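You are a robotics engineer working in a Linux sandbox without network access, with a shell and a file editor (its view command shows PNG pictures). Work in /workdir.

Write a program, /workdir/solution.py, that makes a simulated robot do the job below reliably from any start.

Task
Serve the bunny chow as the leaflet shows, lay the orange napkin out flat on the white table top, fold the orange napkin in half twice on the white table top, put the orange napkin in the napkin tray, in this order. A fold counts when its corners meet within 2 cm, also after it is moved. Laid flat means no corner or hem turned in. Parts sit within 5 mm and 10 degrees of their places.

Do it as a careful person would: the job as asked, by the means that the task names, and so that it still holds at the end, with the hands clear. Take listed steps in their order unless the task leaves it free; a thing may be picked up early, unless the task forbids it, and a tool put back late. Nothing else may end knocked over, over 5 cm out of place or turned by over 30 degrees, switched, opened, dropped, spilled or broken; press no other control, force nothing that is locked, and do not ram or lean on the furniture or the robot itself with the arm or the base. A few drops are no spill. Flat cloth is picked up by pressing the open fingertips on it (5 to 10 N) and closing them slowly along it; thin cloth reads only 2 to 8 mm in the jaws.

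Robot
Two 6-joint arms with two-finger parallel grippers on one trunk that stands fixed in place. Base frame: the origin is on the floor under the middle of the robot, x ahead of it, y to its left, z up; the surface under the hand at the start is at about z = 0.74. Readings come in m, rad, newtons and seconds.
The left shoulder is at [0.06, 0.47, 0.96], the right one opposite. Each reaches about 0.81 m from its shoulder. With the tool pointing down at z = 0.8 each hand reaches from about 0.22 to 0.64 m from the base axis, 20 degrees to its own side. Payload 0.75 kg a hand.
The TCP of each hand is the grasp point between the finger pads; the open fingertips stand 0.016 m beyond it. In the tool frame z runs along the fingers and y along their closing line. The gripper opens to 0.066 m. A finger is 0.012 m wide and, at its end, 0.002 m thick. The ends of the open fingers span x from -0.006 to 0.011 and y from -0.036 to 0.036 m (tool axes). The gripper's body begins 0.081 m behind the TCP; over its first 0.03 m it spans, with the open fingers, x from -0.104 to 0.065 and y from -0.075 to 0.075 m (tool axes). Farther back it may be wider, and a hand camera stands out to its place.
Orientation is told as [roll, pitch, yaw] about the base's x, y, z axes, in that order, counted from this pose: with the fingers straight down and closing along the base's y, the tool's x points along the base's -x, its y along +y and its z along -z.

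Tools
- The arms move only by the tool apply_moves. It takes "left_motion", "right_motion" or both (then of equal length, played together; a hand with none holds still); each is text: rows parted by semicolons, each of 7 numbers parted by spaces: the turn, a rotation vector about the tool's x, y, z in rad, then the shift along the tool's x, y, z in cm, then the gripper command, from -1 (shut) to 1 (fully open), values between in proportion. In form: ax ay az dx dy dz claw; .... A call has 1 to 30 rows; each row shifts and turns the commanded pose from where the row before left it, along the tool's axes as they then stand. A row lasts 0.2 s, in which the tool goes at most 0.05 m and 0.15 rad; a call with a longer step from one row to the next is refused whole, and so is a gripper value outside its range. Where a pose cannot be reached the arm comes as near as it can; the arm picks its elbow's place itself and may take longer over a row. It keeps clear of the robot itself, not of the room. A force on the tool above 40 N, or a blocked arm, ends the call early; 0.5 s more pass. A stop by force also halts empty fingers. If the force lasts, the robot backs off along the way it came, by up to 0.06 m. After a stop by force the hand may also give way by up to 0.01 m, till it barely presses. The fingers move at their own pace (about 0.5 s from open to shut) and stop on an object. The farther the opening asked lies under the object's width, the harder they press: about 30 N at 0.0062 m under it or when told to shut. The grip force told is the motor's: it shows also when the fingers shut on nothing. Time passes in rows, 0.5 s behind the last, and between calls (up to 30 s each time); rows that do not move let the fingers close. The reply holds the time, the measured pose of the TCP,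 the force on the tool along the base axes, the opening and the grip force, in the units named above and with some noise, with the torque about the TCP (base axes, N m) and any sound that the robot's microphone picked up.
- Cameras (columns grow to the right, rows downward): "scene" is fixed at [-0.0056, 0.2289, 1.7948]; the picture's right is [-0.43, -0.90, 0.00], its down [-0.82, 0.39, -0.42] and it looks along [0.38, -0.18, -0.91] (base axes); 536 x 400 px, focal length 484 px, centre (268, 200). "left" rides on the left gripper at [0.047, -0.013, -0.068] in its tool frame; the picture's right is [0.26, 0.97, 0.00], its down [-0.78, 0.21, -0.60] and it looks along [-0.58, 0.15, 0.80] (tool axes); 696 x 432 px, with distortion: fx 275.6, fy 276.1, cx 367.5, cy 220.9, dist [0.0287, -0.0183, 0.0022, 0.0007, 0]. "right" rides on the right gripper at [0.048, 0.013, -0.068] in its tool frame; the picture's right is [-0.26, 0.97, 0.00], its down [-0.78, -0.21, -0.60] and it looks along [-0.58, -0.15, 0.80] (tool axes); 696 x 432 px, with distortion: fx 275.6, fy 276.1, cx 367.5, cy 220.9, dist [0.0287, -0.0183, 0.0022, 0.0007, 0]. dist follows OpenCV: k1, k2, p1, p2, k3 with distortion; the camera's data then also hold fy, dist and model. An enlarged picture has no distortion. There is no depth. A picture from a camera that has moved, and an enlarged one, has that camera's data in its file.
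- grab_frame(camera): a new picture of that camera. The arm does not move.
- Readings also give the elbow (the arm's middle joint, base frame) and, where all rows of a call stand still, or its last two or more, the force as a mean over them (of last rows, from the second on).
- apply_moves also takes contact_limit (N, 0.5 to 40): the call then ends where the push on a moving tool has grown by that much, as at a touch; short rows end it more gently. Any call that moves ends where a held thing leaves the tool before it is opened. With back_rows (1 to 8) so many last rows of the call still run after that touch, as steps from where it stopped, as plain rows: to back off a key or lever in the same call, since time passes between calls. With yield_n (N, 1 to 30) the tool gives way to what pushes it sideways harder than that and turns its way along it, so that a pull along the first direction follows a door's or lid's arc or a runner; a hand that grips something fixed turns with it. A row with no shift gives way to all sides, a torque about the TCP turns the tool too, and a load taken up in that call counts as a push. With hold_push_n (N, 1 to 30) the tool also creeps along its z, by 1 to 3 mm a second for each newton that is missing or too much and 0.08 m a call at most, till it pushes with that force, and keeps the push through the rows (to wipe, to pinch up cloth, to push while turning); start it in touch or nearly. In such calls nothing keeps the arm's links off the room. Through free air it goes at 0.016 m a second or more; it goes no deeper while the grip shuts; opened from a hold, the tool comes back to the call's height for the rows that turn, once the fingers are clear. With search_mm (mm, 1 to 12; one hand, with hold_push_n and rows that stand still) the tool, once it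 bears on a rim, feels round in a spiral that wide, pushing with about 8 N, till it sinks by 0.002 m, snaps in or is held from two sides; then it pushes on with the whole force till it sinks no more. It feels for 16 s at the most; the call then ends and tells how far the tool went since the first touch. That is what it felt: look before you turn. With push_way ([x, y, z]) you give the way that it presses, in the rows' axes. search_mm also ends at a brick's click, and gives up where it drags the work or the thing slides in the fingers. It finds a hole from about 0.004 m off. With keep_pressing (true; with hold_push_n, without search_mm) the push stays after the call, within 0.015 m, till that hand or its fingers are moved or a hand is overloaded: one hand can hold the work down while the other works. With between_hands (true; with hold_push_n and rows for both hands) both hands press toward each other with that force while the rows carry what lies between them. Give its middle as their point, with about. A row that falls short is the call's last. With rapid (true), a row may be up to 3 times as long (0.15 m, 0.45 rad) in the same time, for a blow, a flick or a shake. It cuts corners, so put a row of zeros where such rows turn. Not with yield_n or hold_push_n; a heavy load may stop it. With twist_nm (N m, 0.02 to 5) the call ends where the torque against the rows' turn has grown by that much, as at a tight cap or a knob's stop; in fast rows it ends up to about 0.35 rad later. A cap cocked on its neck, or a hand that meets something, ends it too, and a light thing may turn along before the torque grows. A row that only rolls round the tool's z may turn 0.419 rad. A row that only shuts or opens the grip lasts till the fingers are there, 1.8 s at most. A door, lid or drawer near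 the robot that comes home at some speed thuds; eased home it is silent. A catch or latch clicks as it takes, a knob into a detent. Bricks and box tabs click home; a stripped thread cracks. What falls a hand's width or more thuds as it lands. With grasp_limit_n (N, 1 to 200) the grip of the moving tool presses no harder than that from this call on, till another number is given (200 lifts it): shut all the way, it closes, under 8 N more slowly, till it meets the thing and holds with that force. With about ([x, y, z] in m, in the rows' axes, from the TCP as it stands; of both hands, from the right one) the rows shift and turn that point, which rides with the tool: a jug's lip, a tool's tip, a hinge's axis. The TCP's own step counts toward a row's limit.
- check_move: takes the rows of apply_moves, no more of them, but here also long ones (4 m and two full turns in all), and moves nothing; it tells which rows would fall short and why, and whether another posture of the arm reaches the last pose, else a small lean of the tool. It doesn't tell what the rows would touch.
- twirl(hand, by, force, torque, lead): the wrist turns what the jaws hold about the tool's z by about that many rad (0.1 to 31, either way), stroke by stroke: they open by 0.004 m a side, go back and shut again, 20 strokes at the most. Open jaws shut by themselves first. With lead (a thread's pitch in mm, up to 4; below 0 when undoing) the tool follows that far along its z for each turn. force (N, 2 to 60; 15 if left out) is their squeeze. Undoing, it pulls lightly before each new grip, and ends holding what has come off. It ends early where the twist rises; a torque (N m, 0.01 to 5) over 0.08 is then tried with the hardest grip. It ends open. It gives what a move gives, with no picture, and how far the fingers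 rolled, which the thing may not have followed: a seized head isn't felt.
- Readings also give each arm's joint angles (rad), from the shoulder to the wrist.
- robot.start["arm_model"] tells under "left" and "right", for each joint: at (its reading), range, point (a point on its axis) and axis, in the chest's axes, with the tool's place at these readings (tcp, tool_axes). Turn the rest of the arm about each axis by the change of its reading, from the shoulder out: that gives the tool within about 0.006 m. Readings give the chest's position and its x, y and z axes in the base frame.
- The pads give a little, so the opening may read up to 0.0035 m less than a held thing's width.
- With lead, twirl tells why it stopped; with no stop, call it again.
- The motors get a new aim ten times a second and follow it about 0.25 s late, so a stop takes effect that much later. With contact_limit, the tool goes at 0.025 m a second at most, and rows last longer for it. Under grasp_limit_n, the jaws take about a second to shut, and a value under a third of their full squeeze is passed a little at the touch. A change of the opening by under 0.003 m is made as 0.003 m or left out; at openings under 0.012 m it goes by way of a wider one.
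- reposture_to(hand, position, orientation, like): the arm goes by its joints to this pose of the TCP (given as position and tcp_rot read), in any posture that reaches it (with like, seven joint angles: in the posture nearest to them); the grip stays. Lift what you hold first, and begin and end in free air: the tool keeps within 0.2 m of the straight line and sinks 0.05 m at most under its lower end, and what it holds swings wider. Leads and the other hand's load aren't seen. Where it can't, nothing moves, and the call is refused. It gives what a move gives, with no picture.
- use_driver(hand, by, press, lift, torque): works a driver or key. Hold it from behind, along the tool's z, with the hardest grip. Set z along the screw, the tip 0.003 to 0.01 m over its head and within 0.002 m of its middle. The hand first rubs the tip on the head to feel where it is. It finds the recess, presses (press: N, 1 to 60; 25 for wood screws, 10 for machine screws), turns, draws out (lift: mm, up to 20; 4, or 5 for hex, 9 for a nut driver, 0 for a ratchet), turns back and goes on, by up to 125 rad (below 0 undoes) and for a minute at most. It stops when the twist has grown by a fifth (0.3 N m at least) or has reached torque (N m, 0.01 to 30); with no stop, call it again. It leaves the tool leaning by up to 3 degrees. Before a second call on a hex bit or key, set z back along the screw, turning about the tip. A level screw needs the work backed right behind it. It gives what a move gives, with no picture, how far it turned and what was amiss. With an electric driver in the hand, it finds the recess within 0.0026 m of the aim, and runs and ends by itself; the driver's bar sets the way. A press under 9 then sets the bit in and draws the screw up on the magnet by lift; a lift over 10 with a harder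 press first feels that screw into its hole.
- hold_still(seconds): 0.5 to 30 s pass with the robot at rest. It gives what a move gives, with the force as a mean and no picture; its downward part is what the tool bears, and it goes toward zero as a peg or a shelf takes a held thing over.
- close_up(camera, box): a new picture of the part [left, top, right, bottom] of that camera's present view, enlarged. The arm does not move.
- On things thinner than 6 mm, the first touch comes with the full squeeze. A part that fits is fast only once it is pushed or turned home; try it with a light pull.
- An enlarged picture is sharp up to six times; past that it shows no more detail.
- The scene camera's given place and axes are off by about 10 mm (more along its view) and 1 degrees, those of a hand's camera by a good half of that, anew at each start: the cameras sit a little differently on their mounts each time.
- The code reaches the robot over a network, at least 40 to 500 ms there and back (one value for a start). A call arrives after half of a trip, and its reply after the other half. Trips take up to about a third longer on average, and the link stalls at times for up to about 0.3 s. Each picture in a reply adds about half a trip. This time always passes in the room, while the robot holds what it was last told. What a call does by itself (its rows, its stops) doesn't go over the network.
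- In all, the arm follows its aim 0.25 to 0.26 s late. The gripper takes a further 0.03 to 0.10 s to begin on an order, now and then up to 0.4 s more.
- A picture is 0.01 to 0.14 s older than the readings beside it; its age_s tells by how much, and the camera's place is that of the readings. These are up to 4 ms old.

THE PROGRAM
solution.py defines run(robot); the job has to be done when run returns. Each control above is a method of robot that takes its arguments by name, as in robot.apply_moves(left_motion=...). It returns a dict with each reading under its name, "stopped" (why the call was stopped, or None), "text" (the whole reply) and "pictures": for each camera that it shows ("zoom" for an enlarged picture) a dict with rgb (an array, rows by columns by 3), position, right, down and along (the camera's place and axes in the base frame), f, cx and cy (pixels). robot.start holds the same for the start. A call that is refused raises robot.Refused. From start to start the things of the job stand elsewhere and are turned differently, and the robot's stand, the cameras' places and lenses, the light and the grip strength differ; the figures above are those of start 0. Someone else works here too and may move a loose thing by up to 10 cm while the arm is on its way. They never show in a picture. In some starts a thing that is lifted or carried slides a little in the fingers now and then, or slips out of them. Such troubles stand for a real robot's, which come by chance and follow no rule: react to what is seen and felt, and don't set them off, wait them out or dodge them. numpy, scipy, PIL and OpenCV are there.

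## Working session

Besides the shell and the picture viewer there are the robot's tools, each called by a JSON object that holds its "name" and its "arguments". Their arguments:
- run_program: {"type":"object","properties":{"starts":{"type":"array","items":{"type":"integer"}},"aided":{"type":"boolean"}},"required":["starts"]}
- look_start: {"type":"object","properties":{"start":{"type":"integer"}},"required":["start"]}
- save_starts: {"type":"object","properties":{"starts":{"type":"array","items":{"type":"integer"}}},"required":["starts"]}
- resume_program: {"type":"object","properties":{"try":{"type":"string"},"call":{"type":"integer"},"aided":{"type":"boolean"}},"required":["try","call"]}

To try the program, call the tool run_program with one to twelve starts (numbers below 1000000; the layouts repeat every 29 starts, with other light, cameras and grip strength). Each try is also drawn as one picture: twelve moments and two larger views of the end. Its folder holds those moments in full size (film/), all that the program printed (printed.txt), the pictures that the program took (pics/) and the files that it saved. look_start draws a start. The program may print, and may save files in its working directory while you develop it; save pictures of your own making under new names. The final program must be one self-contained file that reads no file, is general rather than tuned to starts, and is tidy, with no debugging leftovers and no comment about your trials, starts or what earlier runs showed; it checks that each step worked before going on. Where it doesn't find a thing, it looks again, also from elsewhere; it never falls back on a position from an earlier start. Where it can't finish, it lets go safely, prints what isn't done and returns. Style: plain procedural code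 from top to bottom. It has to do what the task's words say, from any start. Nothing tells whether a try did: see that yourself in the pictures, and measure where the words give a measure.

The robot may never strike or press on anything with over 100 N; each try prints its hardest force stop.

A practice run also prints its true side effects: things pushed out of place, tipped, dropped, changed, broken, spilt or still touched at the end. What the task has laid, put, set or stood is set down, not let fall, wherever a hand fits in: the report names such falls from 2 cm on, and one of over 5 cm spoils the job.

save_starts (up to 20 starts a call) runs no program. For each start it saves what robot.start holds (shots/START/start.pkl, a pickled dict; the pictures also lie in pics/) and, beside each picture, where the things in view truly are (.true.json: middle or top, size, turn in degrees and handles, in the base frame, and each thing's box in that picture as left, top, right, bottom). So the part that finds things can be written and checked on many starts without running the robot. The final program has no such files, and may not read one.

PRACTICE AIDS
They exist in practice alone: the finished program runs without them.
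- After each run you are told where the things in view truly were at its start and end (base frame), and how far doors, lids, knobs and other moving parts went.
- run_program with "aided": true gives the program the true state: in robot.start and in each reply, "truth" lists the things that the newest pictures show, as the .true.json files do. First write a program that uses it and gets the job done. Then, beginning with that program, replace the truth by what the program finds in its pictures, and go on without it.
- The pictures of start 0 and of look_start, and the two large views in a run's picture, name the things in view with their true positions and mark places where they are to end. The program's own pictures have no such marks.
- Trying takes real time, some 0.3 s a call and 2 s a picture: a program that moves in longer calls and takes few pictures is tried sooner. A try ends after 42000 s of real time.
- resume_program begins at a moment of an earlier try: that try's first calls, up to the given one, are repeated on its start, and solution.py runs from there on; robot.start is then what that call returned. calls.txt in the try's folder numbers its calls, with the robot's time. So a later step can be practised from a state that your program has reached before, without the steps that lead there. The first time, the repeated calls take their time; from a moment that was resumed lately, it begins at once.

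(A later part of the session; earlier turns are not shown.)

```bash
cd /workdir && ls && wc -l src/*.py && cat build.sh && ls runs | tail -20
```

```text
D0.pkl
D15.pkl
D17.pkl
D8.pkl
__pycache__
bak1
build.sh
cal.py
cams4.pkl
dev_hooks.py
dv.py
e1.py
e10.py
e11.py
e12.py
e13.py
e14.py
e15.py
e16.py
e17.py
e18.py
e19.py
e2.py
e20.py
e21.py
e22.py
e23.py
e24.py
e25.py
e26.py
e27.py
e28.py
e29.py
e3.py
e30.py
e31.py
e32.py
e33.py
e34.py
e35.py
e4.py
e5.py
e6.py
e7.py
e8.py
e9.py
ex.py
ex_cloth.py
lay.py
lib.py
lv.py
m.sh
mont.py
mt.py
off.py
pics
runs
shots
show.sh
solution.py
src
src_bak_1850
src_old_1206
start0
t1.py
t10.py
t11.py
t12.py
t13.py
t14.py
t15.py
t16.py
t17.py
t18.py
t19.py
t2.py
t20.py
t21.py
t22.py
t23.py
t24.py
t25.py
t26.py
t27.py
t28.py
t3.py
t30.py
t31.py
t4.py
t4b.py
t5.py
t6.py
t7.py
t8.py
t9.py
undef.py
v
xl.py
   285 src/p1_arms.py
   445 src/p2_sight.py
   165 src/p3_survey.py
   125 src/p4_room.py
   443 src/p5_serve.py
    72 src/p6_board.py
   291 src/p7_napkin.py
   213 src/p8_fold.py
    73 src/p9_run.py
  2112 total
#!/bin/bash
# build.sh [experiment files]: concatenates the sources into solution.py; with none, the final program
cd /workdir
if [ -n "$1" ]; then cat src/p*.py dev_hooks.py "$@" > solution.py; else cat src/p*.py | grep -v '#D$' > solution.py; fi
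cat src/p*.py | grep -v '#D$' > lib.py; python3 -m py_compile solution.py lib.py
083_start8
084_start8
085_start8
086_start8
087_start8
088_start8
089_start8
090_start8
091_start8
092_start0
093_start0
094_start0
095_start5
096_start5
097_start5
098_start0
099_start5
100_start0
101_start0
102_start0
```

```bash
cd /workdir && cat src/p1_arms.py
```

```text
"""Serve the bunny chow, spread the napkin, fold it twice and put it in its tray.

Lengths are in metres, angles in radians.  A pose of a hand is
[x, y, z, roll, pitch, yaw], with x, y, z the point between its fingertips.
"""
import cv2
import numpy as np
from scipy import ndimage
from scipy.optimize import least_squares
from scipy.spatial.transform import Rotation

HANDS = ("left", "right")
SIDE = {"left": 1.0, "right": -1.0}
TABLE = 0.74
OPENING = 0.066
TIP = np.array([0.0035, 0.0, 0.016])
DOWN = np.diag([-1.0, 1.0, -1.0])
FLANGE = np.array([[0.0, 0.0, 1.0], [0.0, 1.0, 0.0], [-1.0, 0.0, 0.0]])
UPPER_ARM, ELBOW_BEND, FOREARM, WRIST = np.hypot(0.3, 0.06), np.arctan2(0.06, 0.3), 0.3, 0.2
JOINT_LOW = np.array([-2.9, -1.7, 0.2, -2.0, 0.22, -2.9])
JOINT_HIGH = np.array([2.9, 1.15, 2.95, 2.0, 2.1, 2.9])
# A first guess of how far each joint trails its command when it runs backward and forward.
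TRAIL = np.array([[-0.002, -0.015, -0.008, -0.002, -0.005, -0.002], [0.002, 0.0, 0.0, 0.002, 0.0, 0.002]])

JOB = {}     # the robot, its last reply and the steps that are done
ARM = {}     # for each hand: its calibration and what it was last told
PLACE = {}   # for each thing: [x, y, yaw], as last seen
LEVEL = {}   # for each thing that is not on the table top itself: the height of its underside


# ---------------------------------------------------------------- geometry

def turn(axis, angle):
    """Rotation matrices about the x (0), y (1) or z (2) axis."""
    angle = np.asarray(angle, float)
    i, j = (axis + 1) % 3, (axis + 2) % 3
    m = np.zeros(angle.shape + (3, 3))
    m[..., axis, axis] = 1.0
    m[..., i, i] = m[..., j, j] = np.cos(angle)
    m[..., j, i] = np.sin(angle)
    m[..., i, j] = -np.sin(angle)
    return m


def spin(vector):
    return Rotation.from_rotvec(vector).as_matrix()


def spin_of(matrix):
    return Rotation.from_matrix(matrix).as_rotvec()


def wrap(angle, period=2 * np.pi):
    return (angle + period / 2) % period - period / 2


def length(v):
    return np.linalg.norm(v, axis=-1)


def unit(v):
    return v / np.maximum(length(v), 1e-9)[..., None]


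def heading(v):
    return np.arctan2(v[..., 1], v[..., 0])


def way(angle):
    return np.stack([np.cos(angle), np.sin(angle)], -1)


def at_height(xy, z):
    xy = np.asarray(xy, float)[..., :2]
    return np.concatenate([xy, np.broadcast_to(z, xy.shape[:-1])[..., None]], -1)


def attitude(pose):
    """The tool's axes (as columns) at these poses."""
    return turn(2, pose[..., 5]) @ turn(1, pose[..., 4]) @ turn(0, pose[..., 3]) @ DOWN


def make_pose(hand, point, axes):
    """The pose with this point and these axes, its yaw on the turn the wrist can take."""
    pose = np.r_[point, Rotation.from_matrix(axes @ DOWN).as_euler("xyz")]
    outward = bearing(hand, point)
    pose[5] = outward + wrap(pose[5] - outward)
    return pose


def raised(pose, by):
    return pose + np.array([0, 0, by, 0, 0, 0])


def other(hand):
    return "right" if hand == "left" else "left"


# ---------------------------------------------------------------- arms

def bearing(hand, point):
    return heading(np.asarray(point)[..., :2] - ARM[hand]["shoulder"][:2])


def forward(hand, q):
    """TCP and tool axes for these joint angles."""
    waist = turn(2, q[..., 0])
    upper = waist @ turn(1, q[..., 1] + ELBOW_BEND)
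    fore = waist @ turn(1, q[..., 1] + q[..., 2] - np.pi / 2)
    axes = fore @ turn(0, q[..., 3]) @ turn(1, q[..., 4]) @ turn(0, q[..., 5]) @ FLANGE
    tcp = UPPER_ARM * upper[..., 2] + FOREARM * fore[..., 0] + WRIST * axes[..., 2]
    return ARM[hand]["shoulder"] + tcp, axes


def inverse(hand, tcp, axes, longest=UPPER_ARM + FOREARM - 1e-4):
    """Joint angles, elbow up; a pose beyond reach gives the arm stretched towards it."""
    w = tcp - WRIST * axes[..., 2] - ARM[hand]["shoulder"]
    span = np.minimum(length(w), longest)
    rise = np.arctan2(length(w[..., :2]), w[..., 2])
    upper = rise - np.arccos((UPPER_ARM ** 2 + span ** 2 - FOREARM ** 2) / (2 * UPPER_ARM * span))
    fore = np.arctan2(UPPER_ARM * np.cos(upper) - span * np.cos(rise),
                      span * np.sin(rise) - UPPER_ARM * np.sin(upper))
    m = np.swapaxes(turn(2, heading(w)) @ turn(1, fore), -1, -2) @ axes @ FLANGE.T
    return np.stack([heading(w), upper - ELBOW_BEND, fore - upper + ELBOW_BEND + np.pi / 2,
                     np.arctan2(m[..., 1, 0], -m[..., 2, 0]), np.arccos(np.clip(m[..., 0, 0], -1, 1)),
                     np.arctan2(m[..., 0, 1], m[..., 0, 2])], -1)


def joints_for(hand, pose):
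    """The joint readings at which the fingertips truly are at this pose."""
    fault, axes = ARM[hand]["fault"], attitude(pose)
    return inverse(hand, pose[..., :3] - axes @ TIP - fault[6:9], axes, 0.602) - fault[:6]


def true_tool(hand, q, fault):
    """True TCP and axes at these readings.  A fault holds the six joint offsets,
    the shift of the arm's foot, and the shift and turn of the hand's camera."""
    tcp, axes = forward(hand, q + fault[:6])
    return tcp + fault[6:9], axes


def reachable(hand, pose):
    q = joints_for(hand, pose)
    bend = q[..., 2] + ARM[hand]["fault"][2]
    return ((q > JOINT_LOW) & (q < JOINT_HIGH)).all(-1) & (bend > 0.46)


def read_tool(hand, reply):
    angles = np.r_[0.0, 0.0, 0.0, reply[hand + "_tcp_rot"]]
    return np.array(reply[hand + "_position"], float), attitude(angles)


def read_joints(hand):
    return inverse(hand, *read_tool(hand, JOB["reply"]))


def where(hand):
    """The pose at which the fingertips are now."""
    tcp, axes = true_tool(hand, read_joints(hand), ARM[hand]["fault"])
    return make_pose(hand, tcp + axes @ TIP, axes)


def gap(hand):
    return JOB["reply"][hand + "_finger_gap"]


def begin(robot):
    for state in (JOB, ARM, PLACE, LEVEL):
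        state.clear()
    JOB.update(robot=robot, reply=robot.start, done=[])
    for hand in HANDS:
        tcp, axes = read_tool(hand, robot.start)
        picture = robot.start["pictures"][hand]
        shoulder = np.add(robot.start["chest position"], robot.start["arm_model"][hand]["point"][1])
        ARM[hand] = dict(shoulder=shoulder, fault=np.zeros(15), lead=np.zeros(6), trail=TRAIL.copy(), aim=(tcp, axes),
                         opening=gap(hand), white=None, drifted=True,
                         mount=(axes.T @ (picture["position"] - tcp), axes.T @ camera_axes(picture)))
        ARM[hand]["goal"] = where(hand)


def learn_trail(hand, commands, before):
    """Note how far the joints that ran in this move trail their commands."""
    q = read_joints(hand)
    last_step = commands[-1] - commands[max(len(commands) - 4, 0)]
    for trail, sign in zip(ARM[hand]["trail"], (-1, 1)):
        ran = (sign * (q - before) > 0.008) & (sign * last_step > 0.003)
        trail += 0.35 * np.clip(commands[-1] - q - trail, -0.015, 0.015) * ran


def play(paths, **options):
    """Run rows of [pose, opening] for one or both hands.  True if nothing stopped them."""
    count = max(len(path) for path in paths.values())
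    for first in range(0, count, 30):
        motions, commands = {}, {}
        for hand, path in paths.items():
            arm = ARM[hand]
            part = np.asarray(path)[np.minimum(np.arange(first, min(first + 30, count)), len(path) - 1)]
            commands[hand] = np.vstack([inverse(hand, *arm["aim"]), joints_for(hand, part[:, :6]) + arm["lead"]])
            aims = [arm["aim"], *zip(*forward(hand, commands[hand][1:]))]
            rows = [np.r_[spin_of(a.T @ b), a.T @ (q - p) * 100, np.clip(2 * opening / OPENING - 1, -1, 1)]
                    for (p, a), (q, b), opening in zip(aims, aims[1:], part[:, 6])]
            motions[hand + "_motion"] = ";".join(" ".join("%.5f" % v for v in row) for row in rows)
            arm.update(aim=aims[-1], goal=part[-1, :6], opening=part[-1, 6])
        before = {hand: read_joints(hand) for hand in paths}
        reply = JOB["reply"] = JOB["robot"].apply_moves(**motions, **options)
        for hand in paths:
            if reply["stopped"] or "hold_push_n" in options or any(key.startswith(hand + " hand") for key in reply):
                ARM[hand].update(aim=read_tool(hand, reply), goal=where(hand), lead=np.zeros(6), drifted=True)
            else:
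                learn_trail(hand, commands[hand], before[hand])
        if reply["stopped"]:
            return False
    return True


def line(start, end, count, opening):
    """Rows from one pose to another that set off and arrive gently."""
    s = np.arange(1, count + 1) / count
    s = 0.5 * s + 0.25 * (1 - np.cos(np.pi * s))
    return np.c_[start + s[:, None] * (end - start), np.full(count, opening)]


def glide(routes, pace=0.03, opening=None, fine=False, **options):
    """Take the hands together through their lists of poses, by pace per row.
    A fine move keeps the lead that was learnt against the joints' friction."""
    routes = {hand: np.vstack([ARM[hand]["goal"], route]) for hand, route in routes.items()}
    paths = {hand: [] for hand in routes}
    for leg in range(max(len(route) for route in routes.values()) - 1):
        ends = {hand: route[np.minimum([leg, leg + 1], len(route) - 1)] for hand, route in routes.items()}
        count = max(max(length(b[:3] - a[:3]) / pace, length(b[3:] - a[3:]) / min(0.1, 5 * pace))
                    for a, b in ends.values())
        for hand, (a, b) in ends.items():
            width = ARM[hand]["opening"] if opening is None else opening
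            paths[hand].extend(line(a, b, int(count) + 1, width))
    if not fine:
        for hand in routes:
            ARM[hand]["lead"] = np.zeros(6)
    return play(paths, **options)


def creep(poses, pace=0.008):
    """A short, exact move: the command runs ahead of each joint by as much as that joint will trail it."""
    for hand, pose in poses.items():
        arm, q = ARM[hand], read_joints(hand)
        to_go, lag = joints_for(hand, pose) - q, inverse(hand, *arm["aim"]) - q
        back, forth = 0.7 * arm["trail"] + 0.3 * arm["trail"].mean(0)
        lead = np.where(to_go > 0.0015, np.maximum(lag, forth), np.where(to_go < -0.0015, np.minimum(lag, back), lag))
        arm["lead"] = np.clip(lead, -0.06, 0.06)
    return glide(poses, pace, fine=True)


def trim(hands, within, tries=3):
    """Correct these hands sideways, at the height they have got to."""
    for _ in range(tries):
        misses = {hand: where(hand) - ARM[hand]["goal"] for hand in hands}
        astray = {hand: raised(ARM[hand]["goal"], miss[2]) for hand, miss in misses.items()
                  if length(miss[:2]) > within or length(wrap(miss[3:])) > 0.02}
        if not astray:
            return
        creep(astray)


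def renew_aim(hand):
    """After a touch the commanded pose is known only roughly: set it anew, in free air."""
    arm = ARM[hand]
    if arm["drifted"]:
        tcp, axes = arm["aim"]
        try:
            JOB["reply"] = JOB["robot"].reposture_to(
                hand=hand, position=tcp.tolist(), like=JOB["reply"][hand + "_joint angles"],
                orientation=Rotation.from_matrix(axes @ DOWN).as_euler("xyz").tolist())
            arm["drifted"] = False
        except JOB["robot"].Refused:
            pass


def set_opening(hands, opening, rows=1, **options):
    """Move the fingers to this opening in so many rows, with the hands still."""
    steps = np.arange(1, rows + 1) / rows
    return play({hand: [np.r_[ARM[hand]["goal"], gap(hand) + s * (opening - gap(hand))] for s in steps]
                 for hand in hands}, **options)


def rest_pose(hand):
    return np.array([0.3, 0.46 * SIDE[hand], 1.0, 0.0, 0.0, 0.0])
```

```bash
cd /workdir && cat src/p7_napkin.py
```

```text
# ---------------------------------------------------------------- seeing the napkin

def cloth_map(views, middle, radius, step):
    """A grid of points on the table, and how much each looks like the napkin; NaN where it is not seen."""
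    points = at_height(grid(middle - radius, middle + radius, step), TABLE + 0.002)
    like = from_above(views, [likeness(view, "cloth") for view in views], points)
    for name in ("board", "tray"):
        like[distance_to(name, points)[0] < 0.004] = 0.0
    return points[..., :2], like


def find_corners(views, middle, radius, step=0.002):
    """Square corners of the cloth that lie flat on the table, as rows of [x, y, the way inward, score]."""
    half = int(0.04 / step)
    points, like = cloth_map(views, middle, radius + half * step, step)
    like, points = np.nan_to_num(like, nan=0.5), points[half:-half, half:-half]
    offsets, angles, scores = grid((-half * step,) * 2, ((half + 0.5) * step,) * 2, step), np.arange(0, 2 * np.pi, 0.08), []
    for angle in angles:
        u, v = offsets @ way(angle - np.pi / 4), offsets @ way(angle + np.pi / 4)
        zones = [(like, (np.minimum(u, v) > 0.001) & (np.maximum(u, v) < 0.009))]
        for across, along in ((u, v), (v, u)):
            zones += [(image, (np.abs(across - side) < 0.002) & (np.abs(along - 0.018) < 0.018)) for image, side in ((like, 0.003), (1 - like, -0.003))]
        scores.append(np.prod([cv2.matchTemplate(image, (zone / zone.sum()).astype(np.float32), cv2.TM_CCORR) for image, zone in zones], 0))
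    best, inward = np.max(scores, 0), angles[np.argmax(scores, 0)]
    peaks = (best == ndimage.maximum_filter(best, half)) & (best > 0.3)
    return np.c_[points[peaks], inward[peaks], best[peaks]][np.argsort(-best[peaks])]


def see_napkin():
    """Look down on the napkin until all of its outline has been seen.  Gives the pictures, or None."""
    for shift in (None, 0.03, -0.04):
        if shift or JOB["cloth"] is None:
            for hand in HANDS:
                travel(hand, overview_poses(hand, (shift or 0.0) * SIDE[hand])[0])
            JOB["cloth"] = find_cloth(overview(HANDS, shift or 0.0), (0.15, -0.4), (0.8, 0.7))
        if JOB["cloth"] is None:
            continue
        middle = (JOB["cloth"].min(0) + JOB["cloth"].max(0)) / 2
        views, targets = [], [middle + [0.06, -0.03], middle + [-0.06, 0.0]]
        while targets and len(views) < 5:
            views.append(look_at("left", targets.pop(), 0.35))
            JOB["cloth"] = find_cloth(views, middle - 0.3, middle + 0.3, 0.002)
            if JOB["cloth"] is not None and not targets:
                around = JOB["cloth"] + 0.012 * unit(JOB["cloth"] - JOB["cloth"].mean(0))
                hidden = np.isnan(from_above(views, [likeness(view, "table") for view in views], at_height(around[None], TABLE))[0])
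                targets = [around[hidden][hidden.sum() // 2]] if hidden.sum() > 2 else []
        if JOB["cloth"] is not None:
            return views
    return None


DIAGONAL = 0.416


def cloth_box():
    """The middle and the turn of the smallest rectangle around the napkin."""
    middle, _, degrees = cv2.minAreaRect((JOB["cloth"] * 1000).astype(np.float32))
    return np.r_[np.array(middle) / 1000, wrap(np.radians(degrees), np.pi / 2)]


def cloth_share():
    """The share of its full area that the napkin covers."""
    return cv2.contourArea((JOB["cloth"] * 1000).astype(np.float32)) / (1000 * NAPKIN) ** 2


def spread_corners(views):
    """The corners of the spread napkin: far left, near left, near right, far right.
    For one that is turned in, the middle of the fold stands in with a score of 0."""
    box = cloth_box()
    found, corners = find_corners(views, box[:2], 0.24), []
    for outward in box[2] + np.pi / 4 + np.arange(4) * np.pi / 2:
        out, aside = own_frame(np.r_[box[:2], outward], JOB["cloth"]).T
        tip = JOB["cloth"][out.argmax()]
        near = found[(length(found[:, :2] - tip) < 0.016) & (np.abs(wrap(found[:, 2] - outward - np.pi)) < 0.5)]
        corners.append(near[0] if len(near) else np.r_[JOB["cloth"][(out - 0.25 * np.abs(aside)).argmax()], outward + np.pi, 0.0])
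    return np.array(corners)


def corner_pair(views):
    """Two corners that seem to be the ends of the far hem, by hand, or None."""
    if cloth_share() > 0.6:
        return dict(zip(HANDS, spread_corners(views)[[0, 3]]))
    found = find_corners(views, JOB["cloth"].mean(0), 0.24)[:8]
    pairs = [(a[3] + b[3] + 6 * min(length(a[:2] - b[:2]), 0.24) + a[1] - b[1] + a[0] + b[0], i, j)
             for i, a in enumerate(found) for j, b in enumerate(found) if a[1] > b[1] and 0.13 < length(a[:2] - b[:2]) < NAPKIN + 0.02]
    return dict(zip(HANDS, found[list(max(pairs)[1:])])) if pairs else None


# ---------------------------------------------------------------- handling the napkin

PINCH = 0.036
LEAN = -0.45


def cloth_pose(hand, point, height, yaw, opening=0.0, lean=0.0):
    """The pose nearest to this lean that reaches this point with this yaw, and its cost.  For a pinch, the fingertips are level."""
    angles = combinations(np.arange(-0.9, 0.91, 0.075) if opening < PINCH / 2 else [0.0], np.arange(-0.9, 0.91, 0.075), [yaw])
    poses = unwound(hand, np.c_[np.tile(at_height(point, TABLE + height), (len(angles), 1)), angles])
    cost = awkwardness(hand, poses, np.full(len(poses), opening), ["heap"]) + (angles[:, :2] - [0, lean]) ** 2 @ [4 + 800 * opening, 4]
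    return poses[cost.argmin()], cost.min()


def holds(hands):
    return all(gap(hand) > 0.001 for hand in hands)


def pinch(poses, opening=PINCH, force=7.0):
    """Press the open fingertips on the cloth and close them slowly along it.  True if all hands hold it."""
    glide({hand: raised(pose, 0.04) for hand, pose in poses.items()}, pace=0.015, opening=opening, grasp_limit_n=200)
    lower(poses, [0.022, 0.01, 0.003])
    press(poses, force, 0.012)
    print('   touch', [(((where(h) - poses[h]) * 1e3).round(1)[:3], round(push_felt(h), 1)) for h in poses], end='')  #D
    set_opening(poses, 0.013, int(opening / 0.008) + 1)
    for _ in range(4):
        set_opening(poses, 0.0)
        if all(JOB["reply"][hand + "_grasp_force"] > 15 for hand in poses):
            break
    print(' gap', [gap(h) for h in poses])  #D
    return holds(poses)


def lift_off(hands, height=0.07):
    glide({hand: raised(where(hand), height) for hand in hands}, pace=0.015)
    for hand in hands:
        renew_aim(hand)


def smooth_down(poses, shift=(0.0, 0.0)):
    """Set the pinched cloth down, and stroke the pinch flat with the fingers, which open as the hands go on by this shift."""
    lower(poses, [0.014, 0.003])
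    press(poses, 4.0, 0.012)
    steps = np.linspace(0.3, 1, 8)[:, None]
    play({hand: np.r_[ARM[hand]["goal"], 0.0] + steps * np.r_[shift, 0, 0, 0, 0, PINCH + 0.01] for hand in poses})
    lift_off(poses)


def hover(poses):
    """Bring the open hands over these poses; a hand that has none goes out of the way."""
    for hand in HANDS:
        if hand not in poses:
            park(hand)
    for hand in sorted(poses, key=lambda hand: abs(ARM[hand]["goal"][1])):
        travel(hand, raised(backed(poses[hand], 0.06), 0.02), OPENING, skip=["heap"])


def closer_corner(hand, corner):
    """A corner as this hand's own camera shows it; the corner as given if only cloth is seen there, else None."""
    view = look(hand)
    found = find_corners([view], corner[:2], 0.02)
    if len(found) and found[0, 3] > 0.45 and abs(wrap(found[0, 2] - corner[2])) < 0.5:
        print('   corner', hand, (found[0] - corner).round(3))  #D
        return found[0]
    like = np.nan_to_num(cloth_map([view], corner[:2] + 0.03 * way(corner[2]), 0.01, 0.002)[1], nan=1.0).mean()
    print('   no corner', hand, like, found[:1])  #D
    return corner if like > 0.5 else None


def corner_pose(hand, corner):
    """The pose and cost of a pinch at this corner whose ridge runs about along the hem to the other hand."""
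    hem, side = corner[2] + SIDE[hand] * np.pi / 4, corner[2] - SIDE[hand] * np.pi / 4
    plans = []
    for twist in np.arange(-0.6, 0.61, 0.15):
        inset = np.array([0.013, 0.005]) + PINCH / 2 * np.abs([np.sin(twist), np.cos(twist)])
        pose, cost = cloth_pose(hand, corner[:2] + inset @ way(np.array([hem, side])), 0.0, hem + twist, PINCH, LEAN)
        plans.append((pose, cost + 4 * abs(twist)))
    return min(plans, key=lambda plan: plan[1])


def slide(route, opening=0.0):
    """Press the fingertips on the cloth at the first of these poses and slide it along the table through the others."""
    hover(route[0])
    glide({hand: raised(pose, 0.04) for hand, pose in route[0].items()}, pace=0.015, opening=opening)
    lower(route[0], [0.022, 0.012, 0.004])
    for poses in route[1:]:
        press(poses, 4.0, 0.012)
        glide({hand: raised(pose, 0.003) for hand, pose in poses.items()}, pace=0.01, fine=True)
    lift_off(route[0])


def stroke(start, shift):
    """Draw this point of the cloth along the table, with the hand that reaches it best."""
    plans = []
    for hand in HANDS:
        yaw = bearing(hand, start + shift / 2)
        (first, first_cost), (last, last_cost) = (cloth_pose(hand, point, 0.0, yaw) for point in (start, start + shift))
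        plans.append((first_cost + last_cost, hand, first, last))
    cost, hand, first, last = min(plans, key=lambda plan: plan[0])
    print('   stroke', hand, round(cost, 1), first[:2], shift)  #D
    if cost < 100:
        slide([{hand: first}, {hand: last}])


def outward_stroke(hand, corner, inward, pull):
    """The first and last pose of a fingertip that draws this corner outward, from as near to it as the hand reaches."""
    plans = []
    for inset, twist in combinations([0.016, 0.04, 0.07, 0.1], [-0.8, 0.0, 0.8]):
        last, cost = cloth_pose(hand, corner + (inset - pull) * inward, 0.0, bearing(hand, corner) + twist)
        first = last + np.r_[pull * inward, 0, 0, 0, 0]
        plans.append((cost + strain(hand, first) + 150 * inset, first, last))
    print('   pull', hand, round(min(p[0] for p in plans), 1), round(pull, 3))  #D
    return min(plans, key=lambda plan: plan[0])[1:]


def tighten(corners):
    """Draw the ridges out of the spread napkin: two fingertips pull the ends of its slacker diagonal apart."""
    ends = min(corners[[0, 2]], corners[[1, 3]], key=lambda ends: length(ends[0, :2] - ends[1, :2]) - 0.012 * (ends[:, 3].min() == 0))
    across = ends[1, :2] - ends[0, :2]
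    pull = np.clip((DIAGONAL - length(across)) / 2 + 0.004, 0.006, 0.028)
    strokes = {hand: outward_stroke(hand, end[:2], SIDE[hand] * unit(across), pull) for hand, end in zip(HANDS, ends)}
    slide([{hand: strokes[hand][step] for hand in HANDS} for step in (0, 1)])


def pair_poses(place, span, ahead, height, opening=0.0):
    """Both hands, leaning outward, at the ends of a line that runs across this place, so far ahead of it."""
    return {hand: cloth_pose(hand, laid([ahead, SIDE[hand] * span / 2], place), height, place[2] - SIDE[hand] * np.pi / 2, opening, LEAN)[0]
            for hand in HANDS}


def glide_pair(route, pace=0.015):
    glide({hand: [poses[hand] for poses in route] for hand in HANDS}, pace)


def hands_span():
    return length(where("left")[:2] - where("right")[:2])


def stretch(place, span, ahead, height):
    """Part the hands until the cloth between them holds them back.  Gives the span at which it is just taut."""
    for span in np.arange(span + 0.01, 0.33, 0.01):
        creep(pair_poses(place, span, ahead, height))
        if span - hands_span() > 0.004 or not holds(HANDS):
            break
    return hands_span() - 0.004


def hang_and_lay():
    """Lift the napkin by the two corners in hand, let it hang free and draw it down onto its place."""
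    place, span = np.r_[JOB["spot"], 0.0], min(0.22, hands_span())
    glide_pair([{hand: raised(where(hand), 0.04) for hand in HANDS}, pair_poses(place, span, -0.11, 0.31)], 0.02)
    span = stretch(place, span, -0.11, 0.31)
    print('   span', span, [gap(h) for h in HANDS]); nap()  #D
    glide_pair([pair_poses(place, span, ahead, height)
                for ahead, height in ((-0.163, 0.29), (-0.078, 0.188), (0.022, 0.104), (0.128, 0.05))], 0.02)
    glide_pair([pair_poses(place, span, 0.122, 0.02)], 0.01)
    nap()  #D
    smooth_down(pair_poses(place, span, 0.122, 0.0, PINCH / 3), (0.023, 0.0))
    JOB["cloth"] = JOB["spot"] + circle(0.1)


def take_corners(corners):
    """Pinch these corners, each with its hand.  True if both are held."""
    hover({hand: corner_pose(hand, corners[hand])[0] for hand in HANDS})
    seen = {hand: closer_corner(hand, corners[hand]) for hand in HANDS}
    if any(corner is None for corner in seen.values()):
        return False
    poses = {hand: corner_pose(hand, seen[hand])[0] for hand in HANDS}
    print('   take', poses)  #D
    if pinch(poses):
        return True
    smooth_down(poses)
    return False


def lay_flat():
    """Spread the napkin on its place.  Gives its corners once it is seen to lie flat, else None."""
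    pulls = lifts = 0
    while lifts < 5:
        views = see_napkin()
        if views is None:
            return None
        corners, share = spread_corners(views), cloth_share()
        slack = DIAGONAL - length(corners[:2, :2] - corners[2:, :2]).min()
        nap('LAY share %.3f slack %.0f %s' % (share, slack * 1e3, corners[:, 3].round(2))); topmap('lay', views, cloth_box()[:2], marks=corners[:, :2])  #D
        if corners[:, 3].min() > 0 and share > 0.935 - 0.007 * pulls and slack < 0.01 + 0.002 * pulls:
            return corners
        if share > 0.8 and pulls < 4:
            pulls += 1
            tighten(corners)
            continue
        pair, pulls, lifts = corner_pair(views), 0, lifts + 1
        if pair is None:
            return None
        hand = max(HANDS, key=lambda hand: corner_pose(hand, pair[hand])[1])
        if corner_pose(hand, pair[hand])[1] > 3:
            start = pair[hand][:2] + 0.02 * way(pair[hand][2])
            stroke(start, np.clip(JOB["spot"] + [0.05, SIDE[hand] * 0.12] - start, -0.08, 0.08))
        elif take_corners(pair):
            hang_and_lay()
    return None
```

```bash
cd /workdir && cat src/p8_fold.py src/p9_run.py
```

```text
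# ---------------------------------------------------------------- folding

# A hem is taken with one finger on the cloth and the other on the table beside it.  For one layer and for two: how far
# inside the hem that finger comes down, the opening, whether the hands face in (1) or out (-1), and their lean.
HEM_GRIPS = {1: (0.045, 0.055, 1, -0.4), 2: (0.045, 0.055, -1, 0.3)}
# The held hem's way down onto the other one: how far short of it, and how high.
FOLD_PATH = ((0.14, 0.116), (0.103, 0.082), (0.077, 0.048))
DROP = 0.022
# The grip that carries the folded napkin: how far inside its closed corner, and the opening.
CORNER_GRIP = (0.05, 0.06)


def fold_pose(hand, layers, corner, forward, ahead, height, opening=0.0, beside=0.02):
    """The pose and cost of a hand that is so far ahead of this corner, in the direction of the fold."""
    facing, lean = HEM_GRIPS[layers][2:]
    inward = SIDE[hand] * np.sign(forward[0]) * np.array([forward[1], -forward[0]])
    return cloth_pose(hand, corner[:2] + ahead * forward + beside * inward, height, heading(facing * inward), opening, lean)


def tipped(pose, forward, angle):
    """This pose, rolled so that the finger that is behind in this direction is the lower one."""
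    return pose + [0, 0, 0, angle * np.sign(attitude(pose)[:2, 1] @ forward), 0, 0]


def hem_pose(hand, layers, corner, forward):
    """The pose and cost of the grip at this corner, tipped so that the outer finger bears on the table."""
    inside, opening = HEM_GRIPS[layers][:2]
    pose, cost = fold_pose(hand, layers, corner, forward, inside - opening / 2, 0.0, opening)
    return tipped(pose, forward, 0.025 * layers), cost


def plan_fold(corners, layers):
    """The corners to lift and those to lay them on, by hand, and the direction: away from the robot or towards it."""
    plans = []
    for first, second, extra in (([1, 2], [0, 3], 0.0), ([0, 3], [1, 2], 2.0)):
        lift, land = dict(zip(HANDS, corners[first])), dict(zip(HANDS, corners[second]))
        forward = unit((corners[second] - corners[first])[:, :2].sum(0))
        cost = sum(hem_pose(hand, layers, lift[hand], forward)[1] + 50 * (lift[hand][0] < 0.257)
                   + fold_pose(hand, layers, land[hand], forward, -0.022, DROP)[1] for hand in HANDS)
        plans.append((cost + extra, lift, land, forward))
    print('   fold costs', [round(p[0], 1) for p in plans])  #D
    return min(plans, key=lambda plan: plan[0])[1:]


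def left_behind(hand, point, forward):
    """True if cloth is seen lying on the table where this hand has lifted its corner from."""
    points = at_height(laid(grid((-0.012, -0.02), (0.016, 0.021), 0.004), np.r_[point, heading(forward)]), TABLE + 0.002)
    view = look(hand)
    like = from_above([view], [likeness(view, "cloth")], points)
    print('   behind', hand, np.nanmean(like).round(2), np.isnan(like).mean().round(2))  #D
    return np.nan_to_num(like).mean() > 0.25


def drop_hem(layers, corners, forward, start, end):
    """Let go of the hem a little above its place, moving on meanwhile, so that it uncurls as it sinks."""
    steps = zip(np.linspace(start, end, 4), (0.0, 0.044, 0.044, 0.044))
    rows = [{hand: np.r_[fold_pose(hand, layers, corners[hand], forward, ahead, DROP)[0], opening] for hand in HANDS} for ahead, opening in steps]
    play({hand: [row[hand] for row in rows] for hand in HANDS})
    set_opening(HANDS, 0.044)
    lift_off(HANDS)


def iron(layers, corners, forward, behind):
    """Cloth keeps some of each bend.  One finger pins it, so far behind these corners, while the other brushes it out and presses it down."""
    def row(hand, opening, tip):
        pose = fold_pose(hand, layers, corners[hand], forward, 0.03 - behind, 0.002 * layers + abs(tip) * opening / 2, OPENING, 0.013)[0]
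        return np.r_[tipped(pose, forward, tip) + np.r_[(opening / 2 - 0.03) * forward, 0, 0, 0, 0], opening]

    start = {hand: row(hand, 0.013, 0.06)[:6] for hand in HANDS}
    glide({hand: raised(pose, 0.05) for hand, pose in start.items()}, pace=0.015, opening=0.013)
    lower(start, [0.028, 0.012, 0.003])
    press(HANDS, 5.0, 0.012)
    meet('   pinned')  #D
    play({hand: [row(hand, opening, 0.06) for opening in np.linspace(0.02, 0.064, 8)] for hand in HANDS})
    meet('   brushed'); snap('brushed', 'left'); print('      drift', [((where(h) - ARM[h]['goal'])[:3] * 1e3).round() for h in HANDS])  #D
    play({hand: [row(hand, 0.064, tip) for tip in (0.02, -0.02, -0.06)] for hand in HANDS})
    meet('   pressed')  #D
    lift_off(HANDS)
    meet('   ironed')  #D


def smooth_fold(layers, corners, forward):
    """Iron the upper half of the napkin from the crease to the hem."""
    near, far = dict(zip(HANDS, corners[[1, 2]])), dict(zip(HANDS, corners[[0, 3]]))
    crease, hem = (near, far) if forward[0] > 0 else (far, near)
    forward = unit(sum(hem[hand][:2] - crease[hand][:2] for hand in HANDS))
    hover({hand: fold_pose(hand, layers, crease[hand], forward, 0.02, 0.0, OPENING)[0] for hand in HANDS})
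    iron(layers, crease, forward, -0.014)
    iron(layers, hem, forward, 0.08)


def fold(corners, layers):
    """Take one end of the napkin by its two corners and lay it over on the other end.  Gives the direction, or None."""
    lift, land, forward = plan_fold(corners, layers)
    inside, opening = HEM_GRIPS[layers][:2]
    meet('FOLD %d %s' % (layers, forward.round(2)), forward)  #D
    hover({hand: hem_pose(hand, layers, lift[hand], forward)[0] for hand in HANDS})
    lift = {hand: closer_corner(hand, lift[hand]) for hand in HANDS}
    if any(corner is None for corner in lift.values()):
        return None

    def carry(ends, path):
        glide_pair([{hand: fold_pose(hand, layers, ends[hand], forward, ahead, height)[0] for hand in HANDS} for ahead, height in path])
        return holds(HANDS)

    held = pinch({hand: hem_pose(hand, layers, lift[hand], forward)[0] for hand in HANDS}, opening, 4.0 + 4 * layers)
    meet('   pinched'); snap('pinched', 'left')  #D
    # The closing fingers draw the whole napkin towards them.
    land = {hand: land[hand] - np.r_[(opening / 2 - 0.004) * forward, 0, 0] for hand in HANDS}
    taken = {hand: where(hand)[:2] for hand in HANDS}
    held = held and carry(lift, [(0.085, 0.07)])
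    meet('   lifted')  #D
    held = held and not any([left_behind(hand, taken[hand], forward) for hand in HANDS])
    if not (held and carry(land, [(-short, height) for short, height in FOLD_PATH[:1]])):
        carry(lift, [(0.06, 0.065), (0.02, DROP)])
        drop_hem(layers, lift, forward, 0.015, -0.005)
        return None
    meet('   apex')  #D
    carry(land, [(-short, height) for short, height in FOLD_PATH[1:]])
    for hand in HANDS:
        found = find_corners([look(hand)], land[hand][:2], 0.03)
        found = found[np.abs(wrap(found[:, 2] - land[hand][2])) < 0.5]
        print('   land', hand, (found[:1] - land[hand]).round(3))  #D
        land[hand] = found[0] if len(found) else land[hand]
    carry(land, [(-0.055, DROP)])
    meet('   down'); snap('down', 'left')  #D
    drop_hem(layers, land, forward, -0.051, -0.03)
    meet('   dropped'); snap('dropped', 'left')  #D
    JOB["cloth"] = (land["left"] + land["right"])[:2] / 2 - 0.07 * forward + circle(0.1)
    return forward


def turn_strip(forward):
    """Turn the once folded napkin a quarter round on the table, its fold to the left, with a fingertip of each hand."""
    start, sign = cloth_box(), np.sign(forward[0])
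    end = np.r_[JOB["spot"][0] + 0.004, min(JOB["spot"][1], 0.0), -sign * np.pi / 2]
    places = [start + share * (end - start) for share in np.linspace(0, 1, 7)]
    slide([{hand: cloth_pose(hand, laid([0.0, SIDE[hand] * 0.12], place), 0.0, place[2] + sign * np.pi / 2)[0] for hand in HANDS} for place in places])
    JOB["cloth"] = end[:2] + circle(0.1)


def lies_in_layers(layers):
    """Look at the napkin.  Gives its corners if it lies as a clean rectangle of so many layers, else None."""
    views = see_napkin()
    if views is None:
        return None
    corners = spread_corners(views)
    sides = np.sort(length(corners[:, :2] - np.roll(corners[:, :2], 1, 0)))
    excess = sides - NAPKIN / np.repeat([min(layers, 2), max(layers / 2, 1)], 2)
    nap('L%d share %.3f %s %s' % (layers, cloth_share(), corners[:, 3].round(2), (excess * 1e3).round())); topmap('L%d' % layers, views, cloth_box()[:2], marks=corners[:, :2])  #D
    return corners if excess.min() > -0.03 and excess.max() < 0.016 and 0.88 < layers * cloth_share() < 1.08 else None


def fold_surely(corners, layers):
    """Fold the napkin, taking it anew where a grip fails.  Gives the direction once the fold is seen to be good, else None."""
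    for _ in range(3):
        forward = fold(corners, layers)
        if forward is not None:
            return None if lies_in_layers(2 * layers) is None else forward
        corners = lies_in_layers(layers)
        if corners is None:
            break
    return None


def closed_corner(forward):
    """The corner of the twice folded napkin where both folds meet, and the way out from it."""
    box = cloth_box()
    outward = heading(np.array([-np.sign(forward[0]), 1.0]))
    outward = outward + wrap(box[2] + np.pi / 4 - outward, np.pi / 2)
    reach = own_frame(np.r_[box[:2], outward - np.pi / 4], JOB["cloth"])
    tip = [np.median(reach[(reach[:, k] > 0.05) & (np.abs(reach[:, 1 - k] - 0.03) < 0.025), k]) for k in (0, 1)]
    return laid(tip, np.r_[box[:2], outward - np.pi / 4]), outward


def plan_carry(hand, tip, outward):
    """The poses of the grip on the closed corner, and of its way over the tray's corner and down inside."""
    plans = []
    for entry, flip in combinations(PLACE["tray"][2] + np.pi / 4 + np.arange(4) * np.pi / 2, [-np.pi / 2, np.pi / 2]):
        entry = np.pi / 2 + wrap(entry - np.pi / 2)
        grip, cost = cloth_pose(hand, tip - (CORNER_GRIP[0] - CORNER_GRIP[1] / 2) * way(outward), 0.0, outward + flip, CORNER_GRIP[1])
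        steps = [cloth_pose(hand, PLACE["tray"][:2] + ahead * way(entry), height, entry + flip)
                 for ahead, height in ((-0.11, 0.08), (0.025, 0.07), (0.065, 0.02))]
        poses = [tipped(grip, -way(outward), 0.1), raised(grip, 0.05) + np.r_[0.02 * way(outward), 0, 0, 0, 0]] + [pose for pose, _ in steps]
        cost += sum(cost for _, cost in steps) + 3 * abs(entry - np.pi / 2) + 3 * abs(entry - outward) + 50 * (abs(poses[2][5] - grip[5]) > np.pi)
        plans.append((cost, poses))
    print('   carry costs', [round(p[0]) for p in plans], 'out %.0f' % np.degrees(outward), PLACE['tray'])  #D
    return min(plans, key=lambda plan: plan[0])[1]


def put_in_tray(forward):
    """Take the folded napkin by its closed corner, which keeps its layers together, and draw it into the tray."""
    hand = "left"
    measure(look_at(hand, PLACE["tray"], 0.3), "tray", 0.14)
    if see_napkin() is None:
        return False
    grip, *route = plan_carry(hand, *closed_corner(forward))
    print('   carry', np.array([grip, *route]).round(3).tolist()); rel('   start')  #D
    hover({hand: grip})
    if not pinch({hand: grip}, CORNER_GRIP[1], 16.0):
        smooth_down({hand: grip})
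        return False
    rel('   pinched')  #D
    glide({hand: route[:2]}, pace=0.015)
    rel('   rim'); snap('rim', 'left')  #D
    glide({hand: route[2:]}, pace=0.015)
    rel('   in')  #D
    set_opening([hand], 0.04, 3)
    lift_off([hand])
    rel('TRAY')  #D
    return True


# ---------------------------------------------------------------- the job

NAPKIN_STEPS = ("napkin laid flat", "first fold", "second fold", "napkin in the tray")


def serve_all():
    """Look over the table and put the parts on the board in the leaflet's order.  True if all sit there."""
    views = survey(0.0) or survey(0.03) or survey(-0.04)
    if not views:
        return False
    find_things(views[:6])
    JOB["home"] = PLACE["board"].copy()
    draw_out_board()
    for name in SEATS:
        JOB['tag'] = name  #D
        if not serve(name):
            return False
        JOB["done"].append(name)
    checkpoint('served')  #D
    return True


def fold_twice():
    """Spread the napkin and fold it twice.  Gives the direction of the last fold, or None."""
    JOB["done"] = list(SEATS)
    corners = lay_flat()
    if corners is None:
        return None
    JOB["done"].append("napkin laid flat")
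    JOB['Q'] = corners; checkpoint('flat')  #D
    forward = fold_surely(corners, 1)
    if forward is None:
        return None
    JOB['fw'] = forward; checkpoint('f1')  #D
    turn_strip(forward)
    corners = lies_in_layers(2)
    if corners is None:
        return None
    JOB["done"].append("first fold")
    JOB['Q'] = corners; checkpoint('turned')  #D
    return fold_surely(corners, 2)


def do_napkin():
    JOB["spot"] = napkin_spot()
    print('NAPKIN spot', JOB['spot'], JOB['edge'], PLACE.get('leaflet'), PLACE['tray'])  #D
    make_room()
    checkpoint('room')  #D
    forward = fold_twice()
    if forward is None:
        return
    JOB["done"].append("second fold")
    JOB['fw'] = forward; checkpoint('f2')  #D
    if put_in_tray(forward):
        JOB["done"].append("napkin in the tray")
    topmap('tray', [look_at('left', PLACE['tray'], .25)], PLACE['tray'], .14); checkpoint('tray')  #D
    if slide_board(JOB["home"]):
        JOB["done"].append("board back in its place")


def run(robot):
    begin(robot)
    for hand in HANDS:
        renew_aim(hand)
    if serve_all():
        do_napkin()
    for hand in HANDS:
        park(hand)
    missing = [step for step in (*SEATS, *NAPKIN_STEPS, "board back in its place") if step not in JOB["done"]]
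    if missing:
        print("Not done:", ", ".join(missing))
```

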